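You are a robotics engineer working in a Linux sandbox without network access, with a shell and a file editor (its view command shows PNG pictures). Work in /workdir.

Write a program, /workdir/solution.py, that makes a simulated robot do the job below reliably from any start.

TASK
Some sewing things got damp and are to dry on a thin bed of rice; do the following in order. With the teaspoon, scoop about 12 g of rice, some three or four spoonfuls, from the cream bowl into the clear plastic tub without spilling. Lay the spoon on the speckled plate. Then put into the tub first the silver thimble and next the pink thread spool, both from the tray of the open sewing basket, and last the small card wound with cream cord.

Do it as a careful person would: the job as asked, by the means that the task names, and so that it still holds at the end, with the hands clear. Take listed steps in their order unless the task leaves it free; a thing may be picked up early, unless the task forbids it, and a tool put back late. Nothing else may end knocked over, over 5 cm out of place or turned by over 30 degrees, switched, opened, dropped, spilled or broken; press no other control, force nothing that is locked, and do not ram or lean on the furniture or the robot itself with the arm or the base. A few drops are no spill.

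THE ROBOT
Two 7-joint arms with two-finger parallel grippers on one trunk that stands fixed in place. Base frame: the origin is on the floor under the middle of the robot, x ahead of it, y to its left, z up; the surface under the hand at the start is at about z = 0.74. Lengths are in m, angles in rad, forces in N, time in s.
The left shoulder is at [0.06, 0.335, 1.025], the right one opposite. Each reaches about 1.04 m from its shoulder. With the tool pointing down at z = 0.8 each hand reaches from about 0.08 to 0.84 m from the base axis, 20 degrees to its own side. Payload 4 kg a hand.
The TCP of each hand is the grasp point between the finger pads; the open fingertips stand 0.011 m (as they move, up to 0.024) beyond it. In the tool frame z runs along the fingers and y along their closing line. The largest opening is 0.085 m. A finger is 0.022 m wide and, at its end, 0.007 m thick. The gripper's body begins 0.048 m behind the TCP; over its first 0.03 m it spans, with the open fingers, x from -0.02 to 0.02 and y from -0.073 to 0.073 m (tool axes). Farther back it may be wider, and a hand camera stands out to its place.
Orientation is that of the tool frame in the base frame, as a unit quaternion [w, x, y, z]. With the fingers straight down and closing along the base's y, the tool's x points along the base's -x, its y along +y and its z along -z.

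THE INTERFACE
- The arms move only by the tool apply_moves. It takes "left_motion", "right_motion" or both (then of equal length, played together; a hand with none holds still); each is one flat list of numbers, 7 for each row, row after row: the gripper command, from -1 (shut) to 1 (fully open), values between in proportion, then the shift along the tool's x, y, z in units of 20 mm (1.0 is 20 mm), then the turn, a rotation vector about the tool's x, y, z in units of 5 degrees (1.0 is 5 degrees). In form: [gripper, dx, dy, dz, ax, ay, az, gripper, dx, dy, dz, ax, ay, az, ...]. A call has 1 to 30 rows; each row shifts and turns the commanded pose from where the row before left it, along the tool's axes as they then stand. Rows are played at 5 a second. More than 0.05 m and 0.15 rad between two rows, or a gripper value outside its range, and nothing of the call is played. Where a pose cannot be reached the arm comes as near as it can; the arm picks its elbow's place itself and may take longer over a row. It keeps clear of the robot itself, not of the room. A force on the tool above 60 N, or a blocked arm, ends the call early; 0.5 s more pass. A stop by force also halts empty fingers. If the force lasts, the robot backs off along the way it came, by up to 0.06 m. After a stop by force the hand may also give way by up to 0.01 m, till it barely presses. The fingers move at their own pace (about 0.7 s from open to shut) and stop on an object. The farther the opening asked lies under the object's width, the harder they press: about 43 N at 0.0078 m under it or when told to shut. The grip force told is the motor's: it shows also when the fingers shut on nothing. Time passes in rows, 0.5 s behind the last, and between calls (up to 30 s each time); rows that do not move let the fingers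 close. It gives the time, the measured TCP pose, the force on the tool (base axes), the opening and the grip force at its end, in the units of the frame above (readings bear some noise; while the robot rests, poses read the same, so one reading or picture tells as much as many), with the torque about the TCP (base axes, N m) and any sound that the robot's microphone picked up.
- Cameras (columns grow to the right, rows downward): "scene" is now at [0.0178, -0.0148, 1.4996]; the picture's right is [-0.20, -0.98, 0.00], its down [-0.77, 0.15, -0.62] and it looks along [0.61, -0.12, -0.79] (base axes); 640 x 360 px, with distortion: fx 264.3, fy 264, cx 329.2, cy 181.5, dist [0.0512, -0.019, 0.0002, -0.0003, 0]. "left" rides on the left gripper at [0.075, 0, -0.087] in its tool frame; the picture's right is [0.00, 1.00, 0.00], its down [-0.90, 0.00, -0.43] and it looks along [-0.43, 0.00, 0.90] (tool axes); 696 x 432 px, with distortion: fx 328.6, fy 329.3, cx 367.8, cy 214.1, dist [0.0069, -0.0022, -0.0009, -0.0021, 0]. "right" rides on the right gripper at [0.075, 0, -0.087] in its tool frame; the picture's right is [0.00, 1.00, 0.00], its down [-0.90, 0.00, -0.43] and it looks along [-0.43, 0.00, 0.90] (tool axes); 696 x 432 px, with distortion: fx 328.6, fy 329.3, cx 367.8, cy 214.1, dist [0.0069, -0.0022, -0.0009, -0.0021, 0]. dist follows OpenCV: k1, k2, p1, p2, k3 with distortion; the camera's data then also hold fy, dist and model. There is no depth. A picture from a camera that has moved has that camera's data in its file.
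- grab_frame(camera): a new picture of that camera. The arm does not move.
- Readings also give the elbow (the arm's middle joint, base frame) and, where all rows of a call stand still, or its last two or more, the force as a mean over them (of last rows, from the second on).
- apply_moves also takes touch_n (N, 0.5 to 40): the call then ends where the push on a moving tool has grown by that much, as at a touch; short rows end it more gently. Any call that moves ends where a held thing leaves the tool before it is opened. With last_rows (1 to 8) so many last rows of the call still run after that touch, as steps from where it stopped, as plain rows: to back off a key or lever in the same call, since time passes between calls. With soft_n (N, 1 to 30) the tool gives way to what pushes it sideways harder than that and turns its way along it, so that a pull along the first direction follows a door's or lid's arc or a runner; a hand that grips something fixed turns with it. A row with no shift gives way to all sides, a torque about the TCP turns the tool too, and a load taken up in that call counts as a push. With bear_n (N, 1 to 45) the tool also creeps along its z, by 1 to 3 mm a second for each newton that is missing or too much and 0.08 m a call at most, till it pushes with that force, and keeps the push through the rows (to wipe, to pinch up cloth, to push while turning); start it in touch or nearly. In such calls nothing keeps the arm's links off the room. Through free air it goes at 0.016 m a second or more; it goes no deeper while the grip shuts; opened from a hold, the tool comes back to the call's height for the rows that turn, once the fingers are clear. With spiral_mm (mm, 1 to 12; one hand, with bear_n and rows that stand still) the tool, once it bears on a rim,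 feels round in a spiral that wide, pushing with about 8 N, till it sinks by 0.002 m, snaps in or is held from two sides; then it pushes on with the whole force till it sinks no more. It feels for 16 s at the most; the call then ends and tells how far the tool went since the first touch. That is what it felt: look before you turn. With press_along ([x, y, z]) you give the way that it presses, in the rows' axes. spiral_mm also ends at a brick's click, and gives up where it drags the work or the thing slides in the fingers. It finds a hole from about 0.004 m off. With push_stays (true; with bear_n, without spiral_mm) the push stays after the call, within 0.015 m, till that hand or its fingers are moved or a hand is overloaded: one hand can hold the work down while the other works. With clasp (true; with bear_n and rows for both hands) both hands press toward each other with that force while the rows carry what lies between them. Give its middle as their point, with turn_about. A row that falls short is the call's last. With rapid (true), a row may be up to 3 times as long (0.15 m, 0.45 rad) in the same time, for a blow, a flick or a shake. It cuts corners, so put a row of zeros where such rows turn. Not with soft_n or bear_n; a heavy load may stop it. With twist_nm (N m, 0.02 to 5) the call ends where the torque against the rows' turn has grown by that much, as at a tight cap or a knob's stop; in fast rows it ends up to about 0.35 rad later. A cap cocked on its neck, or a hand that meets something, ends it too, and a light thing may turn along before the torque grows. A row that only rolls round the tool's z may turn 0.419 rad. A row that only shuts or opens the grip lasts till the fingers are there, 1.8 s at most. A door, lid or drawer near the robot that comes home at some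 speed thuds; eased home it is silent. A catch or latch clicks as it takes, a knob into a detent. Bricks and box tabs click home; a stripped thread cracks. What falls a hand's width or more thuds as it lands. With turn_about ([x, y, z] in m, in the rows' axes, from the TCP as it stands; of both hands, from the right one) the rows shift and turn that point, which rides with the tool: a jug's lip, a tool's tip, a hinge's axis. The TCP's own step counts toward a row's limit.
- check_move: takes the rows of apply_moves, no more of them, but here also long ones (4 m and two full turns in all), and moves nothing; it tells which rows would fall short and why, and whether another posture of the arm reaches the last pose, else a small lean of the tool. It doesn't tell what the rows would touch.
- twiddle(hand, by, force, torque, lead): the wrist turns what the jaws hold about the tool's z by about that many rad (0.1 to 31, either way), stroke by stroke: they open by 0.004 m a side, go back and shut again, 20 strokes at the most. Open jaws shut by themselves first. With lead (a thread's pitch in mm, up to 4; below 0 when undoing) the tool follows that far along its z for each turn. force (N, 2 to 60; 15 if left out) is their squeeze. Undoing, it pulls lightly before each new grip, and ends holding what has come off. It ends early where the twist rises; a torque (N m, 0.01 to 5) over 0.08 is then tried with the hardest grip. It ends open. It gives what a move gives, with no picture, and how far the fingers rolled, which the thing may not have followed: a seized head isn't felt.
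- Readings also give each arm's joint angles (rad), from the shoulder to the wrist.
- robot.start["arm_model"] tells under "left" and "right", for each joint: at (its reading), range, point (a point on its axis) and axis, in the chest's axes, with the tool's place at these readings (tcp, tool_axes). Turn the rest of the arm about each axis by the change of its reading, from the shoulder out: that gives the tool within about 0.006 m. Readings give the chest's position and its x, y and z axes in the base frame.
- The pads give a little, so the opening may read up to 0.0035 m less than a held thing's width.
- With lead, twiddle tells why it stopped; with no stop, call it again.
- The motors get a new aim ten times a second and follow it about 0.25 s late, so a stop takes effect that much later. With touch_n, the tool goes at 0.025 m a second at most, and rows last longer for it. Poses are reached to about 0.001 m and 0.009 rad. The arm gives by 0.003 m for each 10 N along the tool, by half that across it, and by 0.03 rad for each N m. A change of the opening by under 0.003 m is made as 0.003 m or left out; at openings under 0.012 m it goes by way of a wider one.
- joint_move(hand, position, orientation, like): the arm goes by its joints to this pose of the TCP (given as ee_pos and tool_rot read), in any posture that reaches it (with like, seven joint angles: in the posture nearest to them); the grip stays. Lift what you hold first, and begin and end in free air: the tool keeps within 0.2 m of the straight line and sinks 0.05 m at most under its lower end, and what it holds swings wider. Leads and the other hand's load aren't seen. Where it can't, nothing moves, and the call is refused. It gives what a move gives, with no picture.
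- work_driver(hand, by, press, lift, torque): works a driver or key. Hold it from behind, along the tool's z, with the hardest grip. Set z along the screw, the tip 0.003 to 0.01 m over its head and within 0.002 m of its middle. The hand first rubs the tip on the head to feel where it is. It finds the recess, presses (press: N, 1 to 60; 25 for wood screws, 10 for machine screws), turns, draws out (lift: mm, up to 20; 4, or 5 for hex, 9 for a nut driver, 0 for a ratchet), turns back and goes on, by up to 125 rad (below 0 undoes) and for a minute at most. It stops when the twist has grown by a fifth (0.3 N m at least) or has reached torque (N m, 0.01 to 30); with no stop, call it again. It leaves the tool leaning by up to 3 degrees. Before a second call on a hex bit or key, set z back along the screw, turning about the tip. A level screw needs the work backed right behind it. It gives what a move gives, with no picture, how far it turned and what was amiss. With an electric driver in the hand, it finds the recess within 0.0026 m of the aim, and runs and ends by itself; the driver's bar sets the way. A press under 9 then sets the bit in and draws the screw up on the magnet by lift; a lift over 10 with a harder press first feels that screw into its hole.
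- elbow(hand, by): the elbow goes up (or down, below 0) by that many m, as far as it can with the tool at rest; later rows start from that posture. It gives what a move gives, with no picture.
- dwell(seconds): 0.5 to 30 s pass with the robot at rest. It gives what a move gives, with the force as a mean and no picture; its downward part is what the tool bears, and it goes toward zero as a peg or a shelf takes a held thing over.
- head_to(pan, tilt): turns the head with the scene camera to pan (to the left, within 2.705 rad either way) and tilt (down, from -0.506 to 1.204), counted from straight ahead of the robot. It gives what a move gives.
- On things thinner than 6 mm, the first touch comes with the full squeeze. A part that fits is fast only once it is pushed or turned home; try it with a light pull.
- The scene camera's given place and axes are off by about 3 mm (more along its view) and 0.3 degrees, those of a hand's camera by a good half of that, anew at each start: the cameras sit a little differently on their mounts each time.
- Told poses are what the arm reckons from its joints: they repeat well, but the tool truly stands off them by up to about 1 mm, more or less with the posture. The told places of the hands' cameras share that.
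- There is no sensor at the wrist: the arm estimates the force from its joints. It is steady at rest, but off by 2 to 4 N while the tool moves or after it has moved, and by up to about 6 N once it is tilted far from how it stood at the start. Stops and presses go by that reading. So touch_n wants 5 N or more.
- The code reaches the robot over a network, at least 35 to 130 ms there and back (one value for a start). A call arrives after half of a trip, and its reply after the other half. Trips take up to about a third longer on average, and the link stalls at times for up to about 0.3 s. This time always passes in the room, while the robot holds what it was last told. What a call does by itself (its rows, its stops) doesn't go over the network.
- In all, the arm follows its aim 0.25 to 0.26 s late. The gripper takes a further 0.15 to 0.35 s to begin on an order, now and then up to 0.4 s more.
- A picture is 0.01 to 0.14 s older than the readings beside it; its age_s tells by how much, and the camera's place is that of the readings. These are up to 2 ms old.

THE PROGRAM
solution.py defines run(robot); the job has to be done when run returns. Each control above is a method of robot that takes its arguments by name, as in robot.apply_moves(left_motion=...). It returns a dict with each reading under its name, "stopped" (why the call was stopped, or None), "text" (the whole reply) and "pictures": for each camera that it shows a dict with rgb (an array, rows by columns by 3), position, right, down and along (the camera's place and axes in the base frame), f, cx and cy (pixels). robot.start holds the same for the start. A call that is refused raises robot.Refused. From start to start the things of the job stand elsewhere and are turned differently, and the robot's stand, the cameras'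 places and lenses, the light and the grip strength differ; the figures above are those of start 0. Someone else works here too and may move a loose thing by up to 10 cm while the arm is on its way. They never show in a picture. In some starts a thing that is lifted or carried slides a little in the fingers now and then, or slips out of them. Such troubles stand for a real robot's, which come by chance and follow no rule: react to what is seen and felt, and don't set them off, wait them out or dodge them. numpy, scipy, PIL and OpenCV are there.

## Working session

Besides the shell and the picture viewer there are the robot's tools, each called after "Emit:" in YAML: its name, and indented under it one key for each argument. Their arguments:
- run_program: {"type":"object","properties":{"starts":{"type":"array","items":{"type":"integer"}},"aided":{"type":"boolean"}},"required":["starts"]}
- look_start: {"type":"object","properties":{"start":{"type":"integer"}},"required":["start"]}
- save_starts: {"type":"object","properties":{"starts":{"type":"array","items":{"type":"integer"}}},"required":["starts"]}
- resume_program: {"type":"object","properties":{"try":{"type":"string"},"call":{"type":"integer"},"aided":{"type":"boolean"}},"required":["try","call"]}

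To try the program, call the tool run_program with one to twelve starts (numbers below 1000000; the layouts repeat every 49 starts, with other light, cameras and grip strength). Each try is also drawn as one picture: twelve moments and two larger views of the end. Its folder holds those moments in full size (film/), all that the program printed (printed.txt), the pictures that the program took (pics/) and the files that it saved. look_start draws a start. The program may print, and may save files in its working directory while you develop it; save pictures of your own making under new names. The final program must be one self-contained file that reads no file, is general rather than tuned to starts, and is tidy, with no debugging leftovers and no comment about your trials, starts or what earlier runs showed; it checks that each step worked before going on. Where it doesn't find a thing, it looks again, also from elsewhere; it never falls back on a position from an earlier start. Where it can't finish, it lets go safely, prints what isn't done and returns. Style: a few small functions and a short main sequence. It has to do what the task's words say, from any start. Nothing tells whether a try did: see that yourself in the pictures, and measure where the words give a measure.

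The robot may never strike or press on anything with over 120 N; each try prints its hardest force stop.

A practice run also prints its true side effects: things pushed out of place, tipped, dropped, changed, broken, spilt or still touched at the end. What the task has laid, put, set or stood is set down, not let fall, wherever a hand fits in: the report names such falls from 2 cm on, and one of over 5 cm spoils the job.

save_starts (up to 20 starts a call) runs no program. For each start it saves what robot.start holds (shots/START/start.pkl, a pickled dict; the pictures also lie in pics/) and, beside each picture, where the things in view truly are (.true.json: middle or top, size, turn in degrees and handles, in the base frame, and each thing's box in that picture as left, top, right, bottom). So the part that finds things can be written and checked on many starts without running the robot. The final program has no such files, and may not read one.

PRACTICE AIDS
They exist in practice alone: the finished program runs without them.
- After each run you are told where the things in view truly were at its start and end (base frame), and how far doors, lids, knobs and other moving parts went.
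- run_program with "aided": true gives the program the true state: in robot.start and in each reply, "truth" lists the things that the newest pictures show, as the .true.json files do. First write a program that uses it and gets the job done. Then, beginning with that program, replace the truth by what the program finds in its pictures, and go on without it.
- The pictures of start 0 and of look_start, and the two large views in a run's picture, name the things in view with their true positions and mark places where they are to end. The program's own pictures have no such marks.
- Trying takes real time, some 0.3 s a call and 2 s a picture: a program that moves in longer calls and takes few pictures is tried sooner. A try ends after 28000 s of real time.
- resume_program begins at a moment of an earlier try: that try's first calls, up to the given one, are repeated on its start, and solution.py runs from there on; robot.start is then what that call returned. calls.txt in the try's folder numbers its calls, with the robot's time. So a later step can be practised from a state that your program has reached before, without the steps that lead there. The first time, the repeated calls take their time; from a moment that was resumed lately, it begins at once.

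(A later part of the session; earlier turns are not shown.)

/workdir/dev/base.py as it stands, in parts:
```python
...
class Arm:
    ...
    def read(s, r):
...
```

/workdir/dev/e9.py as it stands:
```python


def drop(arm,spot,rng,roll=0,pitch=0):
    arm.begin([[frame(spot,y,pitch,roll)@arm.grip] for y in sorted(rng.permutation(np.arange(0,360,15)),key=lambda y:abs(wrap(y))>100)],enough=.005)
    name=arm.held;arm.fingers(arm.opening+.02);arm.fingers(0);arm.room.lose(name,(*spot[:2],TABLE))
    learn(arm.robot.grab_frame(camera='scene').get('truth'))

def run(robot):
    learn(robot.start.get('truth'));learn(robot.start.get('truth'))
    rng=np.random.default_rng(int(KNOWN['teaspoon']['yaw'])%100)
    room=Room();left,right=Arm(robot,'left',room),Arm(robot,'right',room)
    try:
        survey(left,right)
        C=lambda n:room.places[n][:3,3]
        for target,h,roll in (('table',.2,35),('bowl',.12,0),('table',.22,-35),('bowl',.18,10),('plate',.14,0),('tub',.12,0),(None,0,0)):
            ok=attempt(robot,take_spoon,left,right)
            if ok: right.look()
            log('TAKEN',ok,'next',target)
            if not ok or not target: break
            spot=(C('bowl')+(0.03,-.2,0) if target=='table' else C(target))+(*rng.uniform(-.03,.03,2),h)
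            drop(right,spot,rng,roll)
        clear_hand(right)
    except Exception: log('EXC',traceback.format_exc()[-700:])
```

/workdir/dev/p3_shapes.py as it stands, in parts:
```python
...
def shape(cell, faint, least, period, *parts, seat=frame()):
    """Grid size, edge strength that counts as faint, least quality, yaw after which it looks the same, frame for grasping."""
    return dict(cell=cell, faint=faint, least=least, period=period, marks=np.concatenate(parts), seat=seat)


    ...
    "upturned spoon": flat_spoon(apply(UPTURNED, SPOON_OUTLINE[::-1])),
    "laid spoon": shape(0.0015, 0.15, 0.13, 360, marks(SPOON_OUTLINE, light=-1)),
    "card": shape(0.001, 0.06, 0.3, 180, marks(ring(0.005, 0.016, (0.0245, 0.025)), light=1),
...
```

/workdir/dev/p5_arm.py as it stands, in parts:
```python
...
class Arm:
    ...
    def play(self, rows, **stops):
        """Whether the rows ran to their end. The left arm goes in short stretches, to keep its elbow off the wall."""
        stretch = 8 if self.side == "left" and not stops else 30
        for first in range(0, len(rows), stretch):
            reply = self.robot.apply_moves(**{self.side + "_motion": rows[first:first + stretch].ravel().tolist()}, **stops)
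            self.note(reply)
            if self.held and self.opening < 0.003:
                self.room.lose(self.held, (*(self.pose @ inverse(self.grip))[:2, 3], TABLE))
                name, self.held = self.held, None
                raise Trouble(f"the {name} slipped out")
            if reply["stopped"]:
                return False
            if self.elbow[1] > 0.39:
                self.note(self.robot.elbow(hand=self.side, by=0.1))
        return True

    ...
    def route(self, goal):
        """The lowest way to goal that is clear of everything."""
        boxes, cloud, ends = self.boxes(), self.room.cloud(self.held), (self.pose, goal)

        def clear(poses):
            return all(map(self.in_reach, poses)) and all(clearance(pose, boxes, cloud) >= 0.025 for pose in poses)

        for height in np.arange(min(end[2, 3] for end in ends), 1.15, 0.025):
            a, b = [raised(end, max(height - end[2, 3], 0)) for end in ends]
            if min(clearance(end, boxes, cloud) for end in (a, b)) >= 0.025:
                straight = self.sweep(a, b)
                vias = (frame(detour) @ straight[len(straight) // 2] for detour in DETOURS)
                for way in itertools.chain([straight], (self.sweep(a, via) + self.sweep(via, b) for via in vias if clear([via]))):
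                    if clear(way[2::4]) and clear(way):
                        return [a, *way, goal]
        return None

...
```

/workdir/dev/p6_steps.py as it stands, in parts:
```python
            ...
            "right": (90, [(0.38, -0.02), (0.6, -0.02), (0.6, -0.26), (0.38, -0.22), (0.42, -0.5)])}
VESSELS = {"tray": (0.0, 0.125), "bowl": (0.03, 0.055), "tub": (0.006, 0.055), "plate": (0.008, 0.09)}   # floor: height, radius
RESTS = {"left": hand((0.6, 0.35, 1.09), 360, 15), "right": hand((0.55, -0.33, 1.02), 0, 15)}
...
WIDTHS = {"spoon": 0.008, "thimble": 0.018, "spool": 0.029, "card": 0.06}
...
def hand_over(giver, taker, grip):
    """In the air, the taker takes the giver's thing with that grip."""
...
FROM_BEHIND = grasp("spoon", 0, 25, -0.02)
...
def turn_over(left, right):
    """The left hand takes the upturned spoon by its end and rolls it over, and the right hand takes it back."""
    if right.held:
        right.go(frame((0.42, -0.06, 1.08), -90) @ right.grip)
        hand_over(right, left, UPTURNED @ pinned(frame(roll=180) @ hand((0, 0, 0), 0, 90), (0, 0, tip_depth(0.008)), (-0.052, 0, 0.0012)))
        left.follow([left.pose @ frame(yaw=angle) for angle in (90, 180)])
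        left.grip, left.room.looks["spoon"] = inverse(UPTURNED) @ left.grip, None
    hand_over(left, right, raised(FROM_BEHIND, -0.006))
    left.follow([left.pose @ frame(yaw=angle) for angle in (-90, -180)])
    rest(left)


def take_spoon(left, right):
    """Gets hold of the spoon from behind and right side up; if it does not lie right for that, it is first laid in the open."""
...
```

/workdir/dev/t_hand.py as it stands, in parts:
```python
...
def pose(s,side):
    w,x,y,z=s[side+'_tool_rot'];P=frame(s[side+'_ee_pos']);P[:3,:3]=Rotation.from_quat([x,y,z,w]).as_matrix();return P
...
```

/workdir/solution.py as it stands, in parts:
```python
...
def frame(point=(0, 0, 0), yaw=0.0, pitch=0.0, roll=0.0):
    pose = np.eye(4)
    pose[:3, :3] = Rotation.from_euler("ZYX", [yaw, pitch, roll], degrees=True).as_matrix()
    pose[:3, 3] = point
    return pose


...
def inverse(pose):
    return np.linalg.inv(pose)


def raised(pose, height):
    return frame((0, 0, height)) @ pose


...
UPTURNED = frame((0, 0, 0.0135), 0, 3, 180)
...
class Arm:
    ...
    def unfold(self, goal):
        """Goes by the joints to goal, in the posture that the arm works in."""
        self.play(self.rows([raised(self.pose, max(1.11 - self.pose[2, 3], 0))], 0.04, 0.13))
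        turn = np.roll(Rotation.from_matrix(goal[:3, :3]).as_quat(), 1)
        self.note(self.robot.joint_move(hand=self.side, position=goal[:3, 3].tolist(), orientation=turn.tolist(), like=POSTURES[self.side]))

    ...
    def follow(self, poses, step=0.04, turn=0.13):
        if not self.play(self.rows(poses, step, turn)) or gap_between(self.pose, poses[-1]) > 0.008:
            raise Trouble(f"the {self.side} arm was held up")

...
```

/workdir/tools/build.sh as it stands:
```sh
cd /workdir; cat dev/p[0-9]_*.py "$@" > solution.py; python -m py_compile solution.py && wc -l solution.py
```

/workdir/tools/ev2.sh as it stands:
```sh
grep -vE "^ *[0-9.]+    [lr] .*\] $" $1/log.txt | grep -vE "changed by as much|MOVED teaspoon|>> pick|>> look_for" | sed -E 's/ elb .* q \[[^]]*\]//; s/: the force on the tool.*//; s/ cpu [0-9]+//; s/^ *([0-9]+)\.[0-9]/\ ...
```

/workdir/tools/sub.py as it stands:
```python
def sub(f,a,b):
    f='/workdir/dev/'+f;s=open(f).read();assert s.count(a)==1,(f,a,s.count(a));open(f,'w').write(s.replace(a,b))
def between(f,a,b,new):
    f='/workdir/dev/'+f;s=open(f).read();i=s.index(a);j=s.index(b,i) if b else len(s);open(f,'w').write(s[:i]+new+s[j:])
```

```bash
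cd /workdir; export OMP_NUM_THREADS=1; python - <<'E'
exec(open('/workdir/tools/sub.py').read())
sub('p6_steps.py','frame((0.42, -0.06, 1.08), -90)','frame((0.42, -0.1, 1.08), -90)')
sub('p6_steps.py','"plate": (0.008, 0.09)}','"plate": (0.011, 0.06)}')
sub('p3_shapes.py','shape(0.0015, 0.15, 0.13, 360','shape(0.0015, 0.15, 0.15, 360')
sub('p5_arm.py','''self.opening < 0.003:''','''self.opening < 0.001:''')
sub('p5_arm.py','''            if reply["stopped"]:
                return False
''','''            if self.held and self.opening < WIDTHS[self.held] / 2:
                self.room.looks[self.held] = None      # it has turned in the fingers
            if reply["stopped"]:
                return False
''')
s=open('dev/e9.py').read()
s=s.replace("(('table',.2,35),('bowl',.12,0),('table',.22,-35),('bowl',.18,10),('plate',.14,0),('tub',.12,0),(None,0,0))","(('table',.2,60),('table',.15,-70),('bowl',.18,30),('tub',.12,0),('plate',.1,0),(None,0,0))")
open('dev/e9.py','w').write(s)
E
sh tools/build.sh dev/hook.py; cat dev/e9.py >> solution.py
```

```text
1030 solution.py
```

Emit:
run_program:
  starts: [27,22]
  aided: true

```text
start 27: the program ran to its end; ended at 297 s after 206 calls; force stops 0; side effects: drawer teaspoon tipped; drawer teaspoon is still touched; drawer teaspoon was dropped, not set down; picture: runs/023_start27/film.png
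truly, at the start (base frame, m): teaspoon middle [0.368, -0.062, 0.747], turned -134.0 degrees; cereal bowl middle [0.59, -0.2, 0.774], turned 90.0 degrees; notions tub middle [0.77, -0.18, 0.765], turned 90.0 degrees; plate middle [0.378, -0.439, 0.753], turned -86.0 degrees; thimble middle [0.725, 0.375, 0.82], turned 90.0 degrees; thread spool middle [0.785, 0.35, 0.825], turned 90.0 degrees; card of piping cord middle [0.49, -0.03, 0.755], turned 168.0 degrees; drinking glass middle [0.405, -0.178, 0.814], turned 90.0 degrees; steam iron middle [0.66, 0.169, 0.863], turned -81.0 degrees; starch can cap middle [0.498, 0.342, 0.864], turned 100.0 degrees; steam iron cord middle [0.428, 0.272, 0.749]; thread spool middle [0.65, 0.275, 0.825], turned 90.0 degrees; starch can middle [0.498, 0.342, 0.803], turned 100.0 degrees; thread spool middle [0.605, 0.362, 0.825], turned 90.0 degrees; notions tray middle [0.69, 0.319, 0.821], turned 90.0 degrees; sewing pin middle [0.739, 0.102, 0.763], turned -86.0 degrees
truly, at the end (base frame, m): teaspoon middle [0.409, -0.109, 1.092], turned -91.0 degrees; cereal bowl middle [0.59, -0.2, 0.774], turned 90.0 degrees; notions tub middle [0.77, -0.18, 0.765], turned 90.0 degrees; plate middle [0.378, -0.439, 0.753], turned -86.0 degrees; thimble middle [0.725, 0.375, 0.82], turned 90.0 degrees; thread spool middle [0.785, 0.35, 0.825], turned 90.0 degrees; card of piping cord middle [0.49, -0.03, 0.755], turned 168.0 degrees; drinking glass middle [0.405, -0.178, 0.814], turned 90.0 degrees; steam iron middle [0.66, 0.169, 0.863], turned -81.0 degrees; starch can cap middle [0.498, 0.342, 0.864], turned 100.0 degrees
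truly, parts that move: sewing basket lid turns from 0 (shut) to 108 (open) degrees: 108 at the start, 108 to 108 on the way, 108 at the end; steam iron heat dial turns from 0 (shut) to 270 (open) degrees: 0 at the start, 0 to 0 on the way, 0 at the end

start 22: the program ran to its end; ended at 508 s after 346 calls; force stops 0; side effects: drawer teaspoon tipped; drawer teaspoon is still touched; picture: runs/023_start22/film.png
truly, at the start (base frame, m): teaspoon middle [0.346, 0.074, 0.747], turned -11.0 degrees; cereal bowl middle [0.54, -0.15, 0.774], turned 90.0 degrees; notions tub middle [0.72, -0.13, 0.765], turned 90.0 degrees; plate middle [0.325, -0.465, 0.753], turned -96.0 degrees; thimble middle [0.675, 0.425, 0.82], turned 90.0 degrees; card of piping cord middle [0.5, 0.078, 0.755], turned 110.0 degrees; steam iron middle [0.61, 0.219, 0.863], turned -81.0 degrees; starch can cap middle [0.448, 0.392, 0.864], turned 100.0 degrees; thread spool middle [0.6, 0.325, 0.825], turned 90.0 degrees; drinking glass middle [0.355, -0.128, 0.814], turned 90.0 degrees; thread spool middle [0.555, 0.412, 0.825], turned 90.0 degrees; starch can middle [0.448, 0.392, 0.803], turned 100.0 degrees; notions tray middle [0.64, 0.369, 0.821], turned 90.0 degrees; elastic roll middle [0.715, 0.322, 0.824], turned 90.0 degrees; steam iron cord middle [0.378, 0.322, 0.749]; sewing basket middle [0.64, 0.369, 0.784], turned 90.0 degrees
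truly, at the end (base frame, m): teaspoon middle [0.409, -0.108, 1.088], turned -91.0 degrees; cereal bowl middle [0.54, -0.15, 0.774], turned 90.0 degrees; notions tub middle [0.72, -0.13, 0.765], turned 90.0 degrees; plate middle [0.325, -0.465, 0.753], turned -96.0 degrees; thimble middle [0.675, 0.425, 0.82], turned 90.0 degrees; thread spool middle [0.735, 0.4, 0.825], turned 90.0 degrees; card of piping cord middle [0.5, 0.078, 0.755], turned 110.0 degrees; drinking glass middle [0.355, -0.128, 0.814], turned 90.0 degrees; steam iron middle [0.61, 0.219, 0.863], turned -81.0 degrees
truly, parts that move: sewing basket lid turns from 0 (shut) to 108 (open) degrees: 108 at the start, 108 to 108 on the way, 108 at the end; steam iron heat dial turns from 0 (shut) to 270 (open) degrees: 0 at the start, 0 to 0 on the way, 0 at the end
```

```bash
cd /workdir; for r in runs/023*; do sh tools/ev2.sh $r | tail -n +11 | grep -v "TROUBLE pick the right hand has no" | tr '\n' ';'; echo; done
```

```text
80 TAKEN True next table;88    r (544 -355 953) yaw -22 gap 0.0272 ['heard: thud'];98 FIND spoon False (None,) None (108 -30 5) y0/-37.0 tilt 176;110 FIND spoon False ('bowl',) None (108 -30 5) y0/-37.0 tilt 176;145 FIND spoon True 0.47 upturned spoon (3 -0 5) y-38/-37.0 tilt 176;154 CONFIRM spoon True 0.51 upturned spoon (3 -2 5) y-38/-37.0 tilt 176;160 >> turn_over;184    l (416 -30 1094) yaw -102 gap 0.0092 ['the left upper arm leant on something, up to 43 N', 'stopped in ;184 PRINT Trouble: the left arm was held up.;184 >> turn_over;209 >> put_on_table;221 CHECKFAIL (284 272 869) -30;221 CHECKFAIL (259 256 869) -15;228 FIND spoon True 0.59 upturned spoon (2 -1 5) y-30/-29.0 tilt 176;236 CONFIRM spoon True 0.63 upturned spoon (1 -2 5) y-30/-29.0 tilt 176;243 >> turn_over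;265    l (410 -34 1098) yaw -109 gap 0.0092 ['the left upper arm leant on something, up to 80 N', 'stopped in ;265 PRINT Trouble: the left arm was held up.;265 >> turn_over;291 >> put_on_table;302 CHECKFAIL (284 272 869) -30;302 CHECKFAIL (259 256 869) -15;308 FIND spoon True 0.59 upturned spoon (2 1 5) y-32/-30.0 tilt 176;318 CONFIRM spoon True 0.63 upturned spoon (1 -1 5) y-30/-30.0 tilt 176;325 >> turn_over;347    l (410 -32 1100) yaw -111 gap 0.0092 ['the left upper arm leant on something, up to 69 N', 'stopped in ;347 PRINT Trouble: the left arm was held up.;347 >> turn_over;371 >> put_on_table;382 CHECKFAIL (284 272 869) -30;382 CHECKFAIL (259 256 869) -15;388 FIND spoon True 0.59 upturned spoon (2 -1 5) y-32/-30.0 tilt 176;398 CONFIRM spoon True 0.61 upturned spoon (2 -1 5) y-32/-30.0 tilt 176;404 >> turn_over;426    l (412 -33 1099) yaw -107 gap 0.0092 ['the left upper arm leant on something, up to 71 N', 'stopped in ;426 PRINT Trouble: the left arm was held up.;426 >> turn_over;450 >> put_on_table;462 CHECKFAIL (284 272 869) -30;462 CHECKFAIL (259 256 869) -15;468 FIND spoon True 0.54 upturned spoon (2 1 5) y-29/-30.0 tilt 176;475 CONFIRM spoon True 0.66 upturned spoon (3 -1 5) y-32/-30.0 tilt 176;481 >> turn_over;503    l (410 -36 1099) yaw -110 gap 0.0092 ['the left upper arm leant on something, up to 85 N', 'stopped in ;503 PRINT Trouble: the left arm was held up.;503 TAKEN False next table;
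79 TAKEN True next table;89    r (613 -403 953) yaw -36 gap 0.0276 ['heard: thud'];99 FIND spoon True 0.54 (1 -2) 0;106 CONFIRM spoon True 0.39 (-1 -2) 2;112 INHAND 24 spoon off (-1 1 -0) tilt 3 vs 1;112 TAKEN True next table;117    r (618 -359 899) yaw -7 gap 0.0276 ['heard: thud'];126 FIND spoon False (None,) None (85 -34 5) y0/5.0 tilt 176;138 FIND spoon False ('bowl',) None (85 -34 5) y0/5.0 tilt 176;173 FIND spoon True 0.52 upturned spoon (5 -1 5) y5/5.0 tilt 176;182 CONFIRM spoon True 0.66 upturned spoon (3 -2 5) y5/5.0 tilt 176;188 >> turn_over;212    l (422 -24 1096) yaw -84 gap 0.0091 ['the left upper arm leant on something, up to 17 N', 'stopped in r;212 PRINT Trouble: the left arm was held up.;212 >> turn_over;213    r (422 -48 1150) yaw -90 gap 0.0223 ['the left upper arm leant on something, up to 4 N'];216    r (422 -70 1100) yaw -89 gap 0.0223 ['the left upper arm leant on something, up to 4 N'];236 >> put_on_table;254 FIND spoon True 0.55 upturned spoon (2 -2 5) y-29/-30.0 tilt 176;262 CONFIRM spoon True 0.58 upturned spoon (1 -1 5) y-30/-30.0 tilt 176;268 >> turn_over;289    l (409 -34 1101) yaw -111 gap 0.0091 ['the left upper arm leant on something, up to 69 N', 'stopped in ;289 PRINT Trouble: the left arm was held up.;289 >> turn_over;290 PRINT Trouble: the right hand has no room.;290 >> turn_over;291 PRINT Trouble: the right hand has no room.;291 >> turn_over;291 PRINT Trouble: the right hand has no room.;291 TAKEN False next bowl;
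```

```bash
cd /workdir; awk '$1>160 && $1<210' runs/023_start27/log.txt | cut -c1-150 | sed 's/stopped in.*//'; grep -n "" runs/023_start27/calls.txt | awk '/16[0-9]\.[0-9]/' | head -5 | cut -c1-120
```

```text
 170.1    r (540 -332 949) yaw 0 gap 0.0221 elb (170 -296 1430) q [0.4, 0.3, 0.4, 2.0, -0.3, 0.5, 0.3] 
 171.8    r (584 -397 949) yaw -0 gap 0.0221 elb (214 -315 1416) q [0.1, 0.4, 0.4, 1.9, -0.5, 0.5, 0.6] 
 173.5    r (539 -461 950) yaw -0 gap 0.0221 elb (189 -346 1425) q [-0.1, 0.3, 0.4, 2.0, -0.5, 0.6, 0.8] 
 173.5 FIND spoon True 0.52 upturned spoon (5 -1 5) y5/5.0 tilt 176 cpu 7
 182.3    r (520 -365 817) yaw 4 gap 0.0221 elb (265 -403 1385) q [-0.3, 0.5, -0.2, 2.2, -0.9, -0.1, 1.1] 
 182.3 CONFIRM spoon True 0.66 upturned spoon (3 -2 5) y5/5.0 tilt 176
 183.7    r (518 -367 787) yaw 5 gap 0.0221 elb (289 -452 1356) q [-0.5, 0.7, -0.4, 2.2, -0.8, -0.2, 1.1] 
 185.4    r (517 -367 766) yaw 5 gap 0.0221 elb (306 -472 1335) q [-0.5, 0.7, -0.5, 2.2, -0.8, -0.3, 1.1] 
 186.8    r (518 -367 767) yaw 5 gap 0.0077 elb (306 -470 1336) q [-0.5, 0.7, -0.5, 2.2, -0.8, -0.3, 1.1] 
 188.1    r (518 -367 815) yaw 5 gap 0.0077 elb (265 -413 1383) q [-0.4, 0.6, -0.3, 2.2, -0.9, -0.1, 1.1] 
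 188.1 >> turn_over
 194.1    r (422 -70 1106) yaw -90 gap 0.0077 elb (134 -5 1282) q [1.4, 0.9, 1.6, 1.0, -0.5, 2.0, -1.6] 
 195.7    l (600 350 1090) yaw 0 gap 0.0216 elb (209 395 1413) q [-0.4, 0.4, -0.5, 1.3, 0.2, 1.2, -0.1] 
 197.2    l (600 350 1091) yaw 0 gap 0.0216 elb (207 362 1418) q [-0.2, 0.4, -0.2, 1.3, 0.1, 1.2, -0.0] 
 199.4    l (536 252 1092) yaw -21 gap 0.0216 elb (83 342 1445) q [-0.3, 0.1, -0.3, 1.8, -0.2, 0.7, 0.4] 
 201.6    l (463 138 1095) yaw -45 gap 0.0216 elb (22 327 1444) q [-0.2, -0.1, -0.3, 2.2, -1.2, 0.6, 1.6] 
 203.9    l (429 49 1098) yaw -78 gap 0.0216 elb (209 375 1416) q [-0.3, 0.4, -0.2, 2.2, -1.5, 1.3, 2.6] 
 205.0    l (422 26 1098) yaw -83 gap 0.0216 elb (270 386 1385) q [-0.2, 0.5, -0.3, 2.1, -1.5, 1.4, 2.6] 
 206.8    l (422 -24 1096) yaw -82 gap 0.0216 elb (281 364 1381) q [-0.1, 0.6, -0.3, 2.1, -1.6, 1.3, 2.6] 
 207.9    l (421 -24 1096) yaw -82 gap 0.0091 elb (280 364 1382) q [-0.1, 0.6, -0.3, 2.1, -1.6, 1.3, 2.7] 
 209.1    r (421 -70 1106) yaw -90 gap 0.0223 elb (133 -5 1282) q [1.4, 0.9, 1.6, 1.0, -0.5, 2.0, -1.6] 
119:119 168.5 s check_move
```

```bash
cd /workdir; export OMP_NUM_THREADS=1; python - <<'E'
exec(open('/workdir/tools/sub.py').read())
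between('p6_steps.py','        left.follow([left.pose @ frame(yaw=angle) for angle in (90, 180)])','def take_spoon(','''        left.grip, left.room.looks["spoon"] = inverse(UPTURNED) @ left.grip, None
        left.follow([left.pose @ frame(yaw=-angle * np.sign(left.joints[6])) for angle in (90, 180)])
    hand_over(left, right, raised(FROM_BEHIND, -0.006))
    left.unfold(RESTS["left"])


''')
E
sh tools/build.sh dev/hook.py; cat dev/e9.py >> solution.py
```

```text
1029 solution.py
```

Emit:
run_program:
  starts: [27,22]
  aided: true

```text
start 27: the program ran to its end; ended at 225 s after 160 calls; force stops 0; side effects: drawer teaspoon is still touched; picture: runs/024_start27/film.png
truly, at the start (base frame, m): teaspoon middle [0.368, -0.062, 0.747], turned -134.0 degrees; cereal bowl middle [0.59, -0.2, 0.774], turned 90.0 degrees; notions tub middle [0.77, -0.18, 0.765], turned 90.0 degrees; plate middle [0.378, -0.439, 0.753], turned -86.0 degrees; thimble middle [0.725, 0.375, 0.82], turned 90.0 degrees; thread spool middle [0.785, 0.35, 0.825], turned 90.0 degrees; card of piping cord middle [0.49, -0.03, 0.755], turned 168.0 degrees; drinking glass middle [0.405, -0.178, 0.814], turned 90.0 degrees; steam iron middle [0.66, 0.169, 0.863], turned -81.0 degrees; starch can cap middle [0.498, 0.342, 0.864], turned 100.0 degrees; steam iron cord middle [0.428, 0.272, 0.749]; thread spool middle [0.65, 0.275, 0.825], turned 90.0 degrees; starch can middle [0.498, 0.342, 0.803], turned 100.0 degrees; thread spool middle [0.605, 0.362, 0.825], turned 90.0 degrees; notions tray middle [0.69, 0.319, 0.821], turned 90.0 degrees; sewing pin middle [0.739, 0.102, 0.763], turned -86.0 degrees
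truly, at the end (base frame, m): teaspoon middle [0.42, -0.098, 1.095], turned -90.0 degrees; cereal bowl middle [0.59, -0.2, 0.774], turned 90.0 degrees; notions tub middle [0.77, -0.18, 0.765], turned 90.0 degrees; plate middle [0.378, -0.439, 0.753], turned -86.0 degrees; thimble middle [0.725, 0.375, 0.82], turned 90.0 degrees; thread spool middle [0.785, 0.35, 0.825], turned 90.0 degrees; card of piping cord middle [0.49, -0.03, 0.755], turned 168.0 degrees; drinking glass middle [0.405, -0.178, 0.814], turned 90.0 degrees; steam iron middle [0.66, 0.169, 0.863], turned -81.0 degrees; starch can cap middle [0.498, 0.342, 0.864], turned 100.0 degrees
truly, parts that move: sewing basket lid turns from 0 (shut) to 108 (open) degrees: 108 at the start, 108 to 108 on the way, 108 at the end; steam iron heat dial turns from 0 (shut) to 270 (open) degrees: 0 at the start, 0 to 0 on the way, 0 at the end

start 22: the program ran to its end; ended at 232 s after 159 calls; force stops 0; side effects: drawer teaspoon is still touched; picture: runs/024_start22/film.png
truly, at the start (base frame, m): teaspoon middle [0.346, 0.074, 0.747], turned -11.0 degrees; cereal bowl middle [0.54, -0.15, 0.774], turned 90.0 degrees; notions tub middle [0.72, -0.13, 0.765], turned 90.0 degrees; plate middle [0.325, -0.465, 0.753], turned -96.0 degrees; thimble middle [0.675, 0.425, 0.82], turned 90.0 degrees; card of piping cord middle [0.5, 0.078, 0.755], turned 110.0 degrees; steam iron middle [0.61, 0.219, 0.863], turned -81.0 degrees; starch can cap middle [0.448, 0.392, 0.864], turned 100.0 degrees; thread spool middle [0.6, 0.325, 0.825], turned 90.0 degrees; drinking glass middle [0.355, -0.128, 0.814], turned 90.0 degrees; thread spool middle [0.555, 0.412, 0.825], turned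 90.0 degrees; starch can middle [0.448, 0.392, 0.803], turned 100.0 degrees; notions tray middle [0.64, 0.369, 0.821], turned 90.0 degrees; elastic roll middle [0.715, 0.322, 0.824], turned 90.0 degrees; steam iron cord middle [0.378, 0.322, 0.749]; sewing basket middle [0.64, 0.369, 0.784], turned 90.0 degrees
truly, at the end (base frame, m): teaspoon middle [0.418, -0.1, 1.095], turned -90.0 degrees; cereal bowl middle [0.54, -0.15, 0.774], turned 90.0 degrees; notions tub middle [0.72, -0.13, 0.765], turned 90.0 degrees; plate middle [0.325, -0.465, 0.753], turned -96.0 degrees; thimble middle [0.675, 0.425, 0.82], turned 90.0 degrees; thread spool middle [0.735, 0.4, 0.825], turned 90.0 degrees; card of piping cord middle [0.5, 0.078, 0.755], turned 110.0 degrees; drinking glass middle [0.355, -0.128, 0.814], turned 90.0 degrees; steam iron middle [0.61, 0.219, 0.863], turned -81.0 degrees
truly, parts that move: sewing basket lid turns from 0 (shut) to 108 (open) degrees: 108 at the start, 108 to 108 on the way, 108 at the end; steam iron heat dial turns from 0 (shut) to 270 (open) degrees: 0 at the start, 0 to 0 on the way, 0 at the end
```

```bash
cd /workdir; for r in runs/024*; do sh tools/ev2.sh $r 90 | tail -n +11 | grep -vE "TROUBLE pick the right hand has no|CONFIRM.*True|thud" | tr '\n' ';'; echo; done
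```

```text
82 TAKEN True next table;101 FIND spoon False (None,) None (136 -36 5) y0/-45.0 tilt 176;114 FIND spoon False ('bowl',) None (136 -36 5) y0/-45.0 tilt 176;149 FIND spoon True 0.54 upturned spoon (3 1 5) y-45/-45.0 tilt 176;165 >> put_on_table;181 FIND spoon True 0.55 upturned spoon (2 -1 5) y-32/-30.0 tilt 176;194 >> turn_over;223 PRINT Trouble: the right hand has no room.;223 >> turn_over;224 PRINT Trouble: the right hand has no room.;224 >> turn_over;225 PRINT Trouble: the right hand has no room.;225 >> turn_over;225 PRINT Trouble: the right hand has no room.;225 >> turn_over;226 PRINT Trouble: the right hand has no room.;226 TAKEN False next table;
79 TAKEN True next table;99 FIND spoon False (None,) None (99 -91 5) y0/-7.0 tilt 176;109 FIND spoon False ('bowl',) None (99 -91 5) y0/-7.0 tilt 176;145 FIND spoon True 0.45 upturned spoon (3 -1 5) y-7/-7.0 tilt 176;160 >> put_on_table;175 FIND spoon True 0.54 upturned spoon (2 -2 5) y-29/-30.0 tilt 176;187 >> turn_over;216 PRINT Trouble: the right hand has no room.;216 >> turn_over;217 PRINT Trouble: the right hand has no room.;217 >> turn_over;217 PRINT Trouble: the right hand has no room.;217 >> turn_over;218 PRINT Trouble: the right hand has no room.;218 >> turn_over;219 PRINT Trouble: the right hand has no room.;219 TAKEN False next table;
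```

```bash
cd /workdir; export OMP_NUM_THREADS=1; python - <<'E'
exec(open('/workdir/tools/sub.py').read())
sub('p6_steps.py','frame((0.42, -0.1, 1.08), -90)','frame((0.42, -0.1, 1.05), -90)')
sub('p5_arm.py','np.arange(min(end[2, 3] for end in ends), 1.15, 0.025)','np.arange(min(self.pose[2, 3], goal[2, 3], 1.14), 1.15, 0.025)')
E
sh tools/build.sh dev/hook.py; cat dev/e9.py >> solution.py
```

```text
1029 solution.py
```

Emit:
run_program:
  starts: [27,22]
  aided: true

```text
start 27: the program ran to its end; ended at 592 s after 369 calls; force stops 0; side effects: drawer teaspoon was dropped, not set down; picture: runs/025_start27/film.png
truly, at the start (base frame, m): teaspoon middle [0.368, -0.062, 0.747], turned -134.0 degrees; cereal bowl middle [0.59, -0.2, 0.774], turned 90.0 degrees; notions tub middle [0.77, -0.18, 0.765], turned 90.0 degrees; plate middle [0.378, -0.439, 0.753], turned -86.0 degrees; thimble middle [0.725, 0.375, 0.82], turned 90.0 degrees; thread spool middle [0.785, 0.35, 0.825], turned 90.0 degrees; card of piping cord middle [0.49, -0.03, 0.755], turned 168.0 degrees; drinking glass middle [0.405, -0.178, 0.814], turned 90.0 degrees; steam iron middle [0.66, 0.169, 0.863], turned -81.0 degrees; starch can cap middle [0.498, 0.342, 0.864], turned 100.0 degrees; steam iron cord middle [0.428, 0.272, 0.749]; thread spool middle [0.65, 0.275, 0.825], turned 90.0 degrees; starch can middle [0.498, 0.342, 0.803], turned 100.0 degrees; thread spool middle [0.605, 0.362, 0.825], turned 90.0 degrees; notions tray middle [0.69, 0.319, 0.821], turned 90.0 degrees; sewing pin middle [0.739, 0.102, 0.763], turned -86.0 degrees
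truly, at the end (base frame, m): teaspoon middle [0.855, -0.145, 0.747], turned -74.0 degrees; cereal bowl middle [0.59, -0.2, 0.774], turned 90.0 degrees; notions tub middle [0.77, -0.18, 0.765], turned 90.0 degrees; plate middle [0.378, -0.439, 0.753], turned -86.0 degrees; thimble middle [0.725, 0.375, 0.82], turned 90.0 degrees; thread spool middle [0.785, 0.35, 0.825], turned 90.0 degrees; card of piping cord middle [0.49, -0.03, 0.755], turned 168.0 degrees; sewing basket lid middle [0.69, 0.461, 0.914], turned to 108.0 degrees (shut 0.0, open 108.0); starch can cap middle [0.498, 0.342, 0.864], turned 100.0 degrees; thread spool middle [0.605, 0.362, 0.825], turned 90.0 degrees; thread spool middle [0.65, 0.275, 0.825], turned 90.0 degrees; notions tray middle [0.69, 0.319, 0.821], turned 90.0 degrees; drinking glass middle [0.405, -0.178, 0.814], turned 90.0 degrees; starch can middle [0.498, 0.342, 0.803], turned 100.0 degrees; steam iron middle [0.66, 0.169, 0.863], turned -81.0 degrees; elastic roll middle [0.765, 0.272, 0.824], turned 90.0 degrees
truly, parts that move: sewing basket lid turns from 0 (shut) to 108 (open) degrees: 108 at the start, 108 to 108 on the way, 108 at the end; steam iron heat dial turns from 0 (shut) to 270 (open) degrees: 0 at the start, 0 to 0 on the way, 0 at the end

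start 22: the program ran to its end; ended at 752 s after 498 calls; force stops 0; side effects: drawer teaspoon was dropped, not set down; picture: runs/025_start22/film.png
truly, at the start (base frame, m): teaspoon middle [0.346, 0.074, 0.747], turned -11.0 degrees; cereal bowl middle [0.54, -0.15, 0.774], turned 90.0 degrees; notions tub middle [0.72, -0.13, 0.765], turned 90.0 degrees; plate middle [0.325, -0.465, 0.753], turned -96.0 degrees; thimble middle [0.675, 0.425, 0.82], turned 90.0 degrees; card of piping cord middle [0.5, 0.078, 0.755], turned 110.0 degrees; steam iron middle [0.61, 0.219, 0.863], turned -81.0 degrees; starch can cap middle [0.448, 0.392, 0.864], turned 100.0 degrees; thread spool middle [0.6, 0.325, 0.825], turned 90.0 degrees; drinking glass middle [0.355, -0.128, 0.814], turned 90.0 degrees; thread spool middle [0.555, 0.412, 0.825], turned 90.0 degrees; starch can middle [0.448, 0.392, 0.803], turned 100.0 degrees; notions tray middle [0.64, 0.369, 0.821], turned 90.0 degrees; elastic roll middle [0.715, 0.322, 0.824], turned 90.0 degrees; steam iron cord middle [0.378, 0.322, 0.749]; sewing basket middle [0.64, 0.369, 0.784], turned 90.0 degrees
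truly, at the end (base frame, m): teaspoon middle [0.569, -0.37, 0.747], turned -32.0 degrees; cereal bowl middle [0.54, -0.15, 0.774], turned 90.0 degrees; notions tub middle [0.72, -0.13, 0.765], turned 90.0 degrees; plate middle [0.325, -0.465, 0.753], turned -96.0 degrees; thimble middle [0.675, 0.425, 0.82], turned 90.0 degrees; thread spool middle [0.735, 0.4, 0.825], turned 90.0 degrees; card of piping cord middle [0.5, 0.078, 0.755], turned 110.0 degrees; sewing basket lid middle [0.64, 0.511, 0.914], turned to 108.0 degrees (shut 0.0, open 108.0); thread spool middle [0.6, 0.325, 0.825], turned 90.0 degrees; starch can cap middle [0.448, 0.392, 0.864], turned 100.0 degrees; thread spool middle [0.555, 0.412, 0.825], turned 90.0 degrees; notions tray middle [0.64, 0.369, 0.821], turned 90.0 degrees; steam iron middle [0.61, 0.219, 0.863], turned -81.0 degrees; elastic roll middle [0.715, 0.322, 0.824], turned 90.0 degrees; sewing basket middle [0.64, 0.369, 0.784], turned 90.0 degrees; starch can middle [0.448, 0.392, 0.803], turned 100.0 degrees
truly, parts that move: sewing basket lid turns from 0 (shut) to 108 (open) degrees: 108 at the start, 108 to 108 on the way, 108 at the end; steam iron heat dial turns from 0 (shut) to 270 (open) degrees: 0 at the start, 0 to 0 on the way, 0 at the end
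```

```bash
cd /workdir; for r in runs/025*; do sh tools/ev2.sh $r 90 | tail -n +11 | grep -vE "TROUBLE pick the right hand has no|CONFIRM.*True|thud" | tr '\n' ';'; echo; done
```

```text
80 TAKEN True next table;97 FIND spoon True 0.59 upturned spoon (1 2 5) y-15/-15.0 tilt 176;112 >> put_on_table;127 FIND spoon True 0.55 upturned spoon (1 1 5) y-29/-29.0 tilt 176;141 >> turn_over;185 >> put_on_table;197 CHECKFAIL (304 292 869) -30;197 CHECKFAIL (279 276 869) -15;203 FIND spoon True 0.72 (0 1) -0;216 INHAND 32 spoon off (1 -0 0) tilt 3 vs 0;216 TAKEN True next table;233 FIND spoon True 0.54 upturned spoon (0 3 5) y-9/-10.0 tilt 176;248 >> put_on_table;263 FIND spoon True 0.59 upturned spoon (1 0 5) y-29/-30.0 tilt 176;278 >> turn_over;317 >> put_on_table;329 CHECKFAIL (304 292 869) -30;329 CHECKFAIL (279 276 869) -15;335 FIND spoon True 0.69 (1 1) -0;350 INHAND 45 spoon off (-1 -1 -0) tilt 2 vs 0;350 TAKEN True next bowl;366 FIND spoon False ('bowl',) None (16 29 -41) y0/85.0 tilt 26;402 FIND spoon False (None,) None (16 29 -40) y0/85.0 tilt 25;411 FIND spoon True 0.18 spoon at 20 (122 47 -27) y-93/86.0 tilt 24;441 CONFIRM spoon False -0.01 spoon at 20 (122 47 -27) y-93/86.0 tilt 24;449 FIND spoon False ('tub',) spoon at 20 (122 47 -27) y-93/86.0 tilt 24;480 FIND spoon False (None,) spoon at 20 (122 47 -27) y-93/86.0 tilt 24;491 FIND spoon True 0.25 spoon at 20 (2 -0 -3) y87/86.0 tilt 24;531 >> pour bowl;534 INHAND 66 spoon off (7 -1 12) tilt 6 vs 0;541 >> put_on_table;560 FIND spoon True 0.41 (3 0) 0;572 INHAND 71 spoon off (-1 -1 -0) tilt 12 vs 0;572 TAKEN True next tub;586 FIND spoon True 0.29 spoon at 20 (-1 -2 -4) y50/48.0 tilt 161;626 >> pour tub;630 INHAND 76 spoon off (-1 0 10) tilt 171 vs 0;638 >> put_on_table;656 FIND spoon True 0.38 (1 0) -2;670 TROUBLE pick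 the spoon was missed;670 PRINT Trouble: the spoon was missed.;676 FIND spoon True 0.31 (1 1) 1;690 INHAND 85 spoon off (-2 -1 0) tilt 13 vs 1;690 TAKEN True next plate;703 FIND spoon True 0.19 laid spoon (2 -0 6) y-99/-99.0 tilt 14;712 >> put_on_table;729 FIND spoon True 0.38 (2 -0) -0;741 INHAND 94 spoon off (-2 -0 -0) tilt 13 vs 0;741 TAKEN True next None;741 >> put_on_table;
78 TAKEN True next table;98 FIND spoon False (None,) None (62 -78 5) y0/-24.0 tilt 176;110 FIND spoon False ('bowl',) None (62 -78 5) y0/-24.0 tilt 176;146 FIND spoon True 0.50 upturned spoon (2 -0 5) y-24/-24.0 tilt 176;164 >> put_on_table;182 FIND spoon True 0.55 upturned spoon (3 2 5) y-61/-63.0 tilt 176;198 >> turn_over;241 >> put_on_table;257 FIND spoon True 0.46 (0 -2) -0;269 INHAND 38 spoon off (-1 1 0) tilt 4 vs 0;269 TAKEN True next table;284 FIND spoon False (None,) None (88 -29 5) y0/-11.0 tilt 176;295 FIND spoon False ('bowl',) None (88 -29 5) y0/-11.0 tilt 176;330 FIND spoon True 0.53 upturned spoon (2 -0 5) y-11/-11.0 tilt 176;344 >> turn_over;385 >> put_on_table;401 FIND spoon True 0.45 (0 -2) -0;413 INHAND 53 spoon off (-0 -1 1) tilt 4 vs 0;413 TAKEN True next bowl;425 FIND spoon True 0.18 spoon at 20 (-1 -1 -5) y-66/-62.0 tilt 34;457 CONFIRM spoon False 0.10 spoon at 20 (-1 -1 -4) y-66/-62.0 tilt 32;464 FIND spoon True 0.17 spoon at 27 (-2 -0 4) y-63/-62.0 tilt 29;503 >> pour bowl;506 INHAND 62 spoon off (-1 1 1) tilt 16 vs 0;514 >> put_on_table;531 FIND spoon True 0.39 (-1 -3) -2;544 INHAND 67 spoon off (-2 -1 1) tilt 18 vs 1;544 TAKEN True next tub;556 FIND spoon True 0.20 spoon at 20 (-29 -28 19) y-93/-74.0 tilt 13;583 PRINT Trouble: the right hand has no room.;585 PRINT Trouble: the right hand has no room.;586 PRINT Trouble: the right hand has no room.;588 PRINT Trouble: the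 right hand has no room.;590 PRINT Trouble: the right hand has no room.;590 TAKEN False next plate;
```

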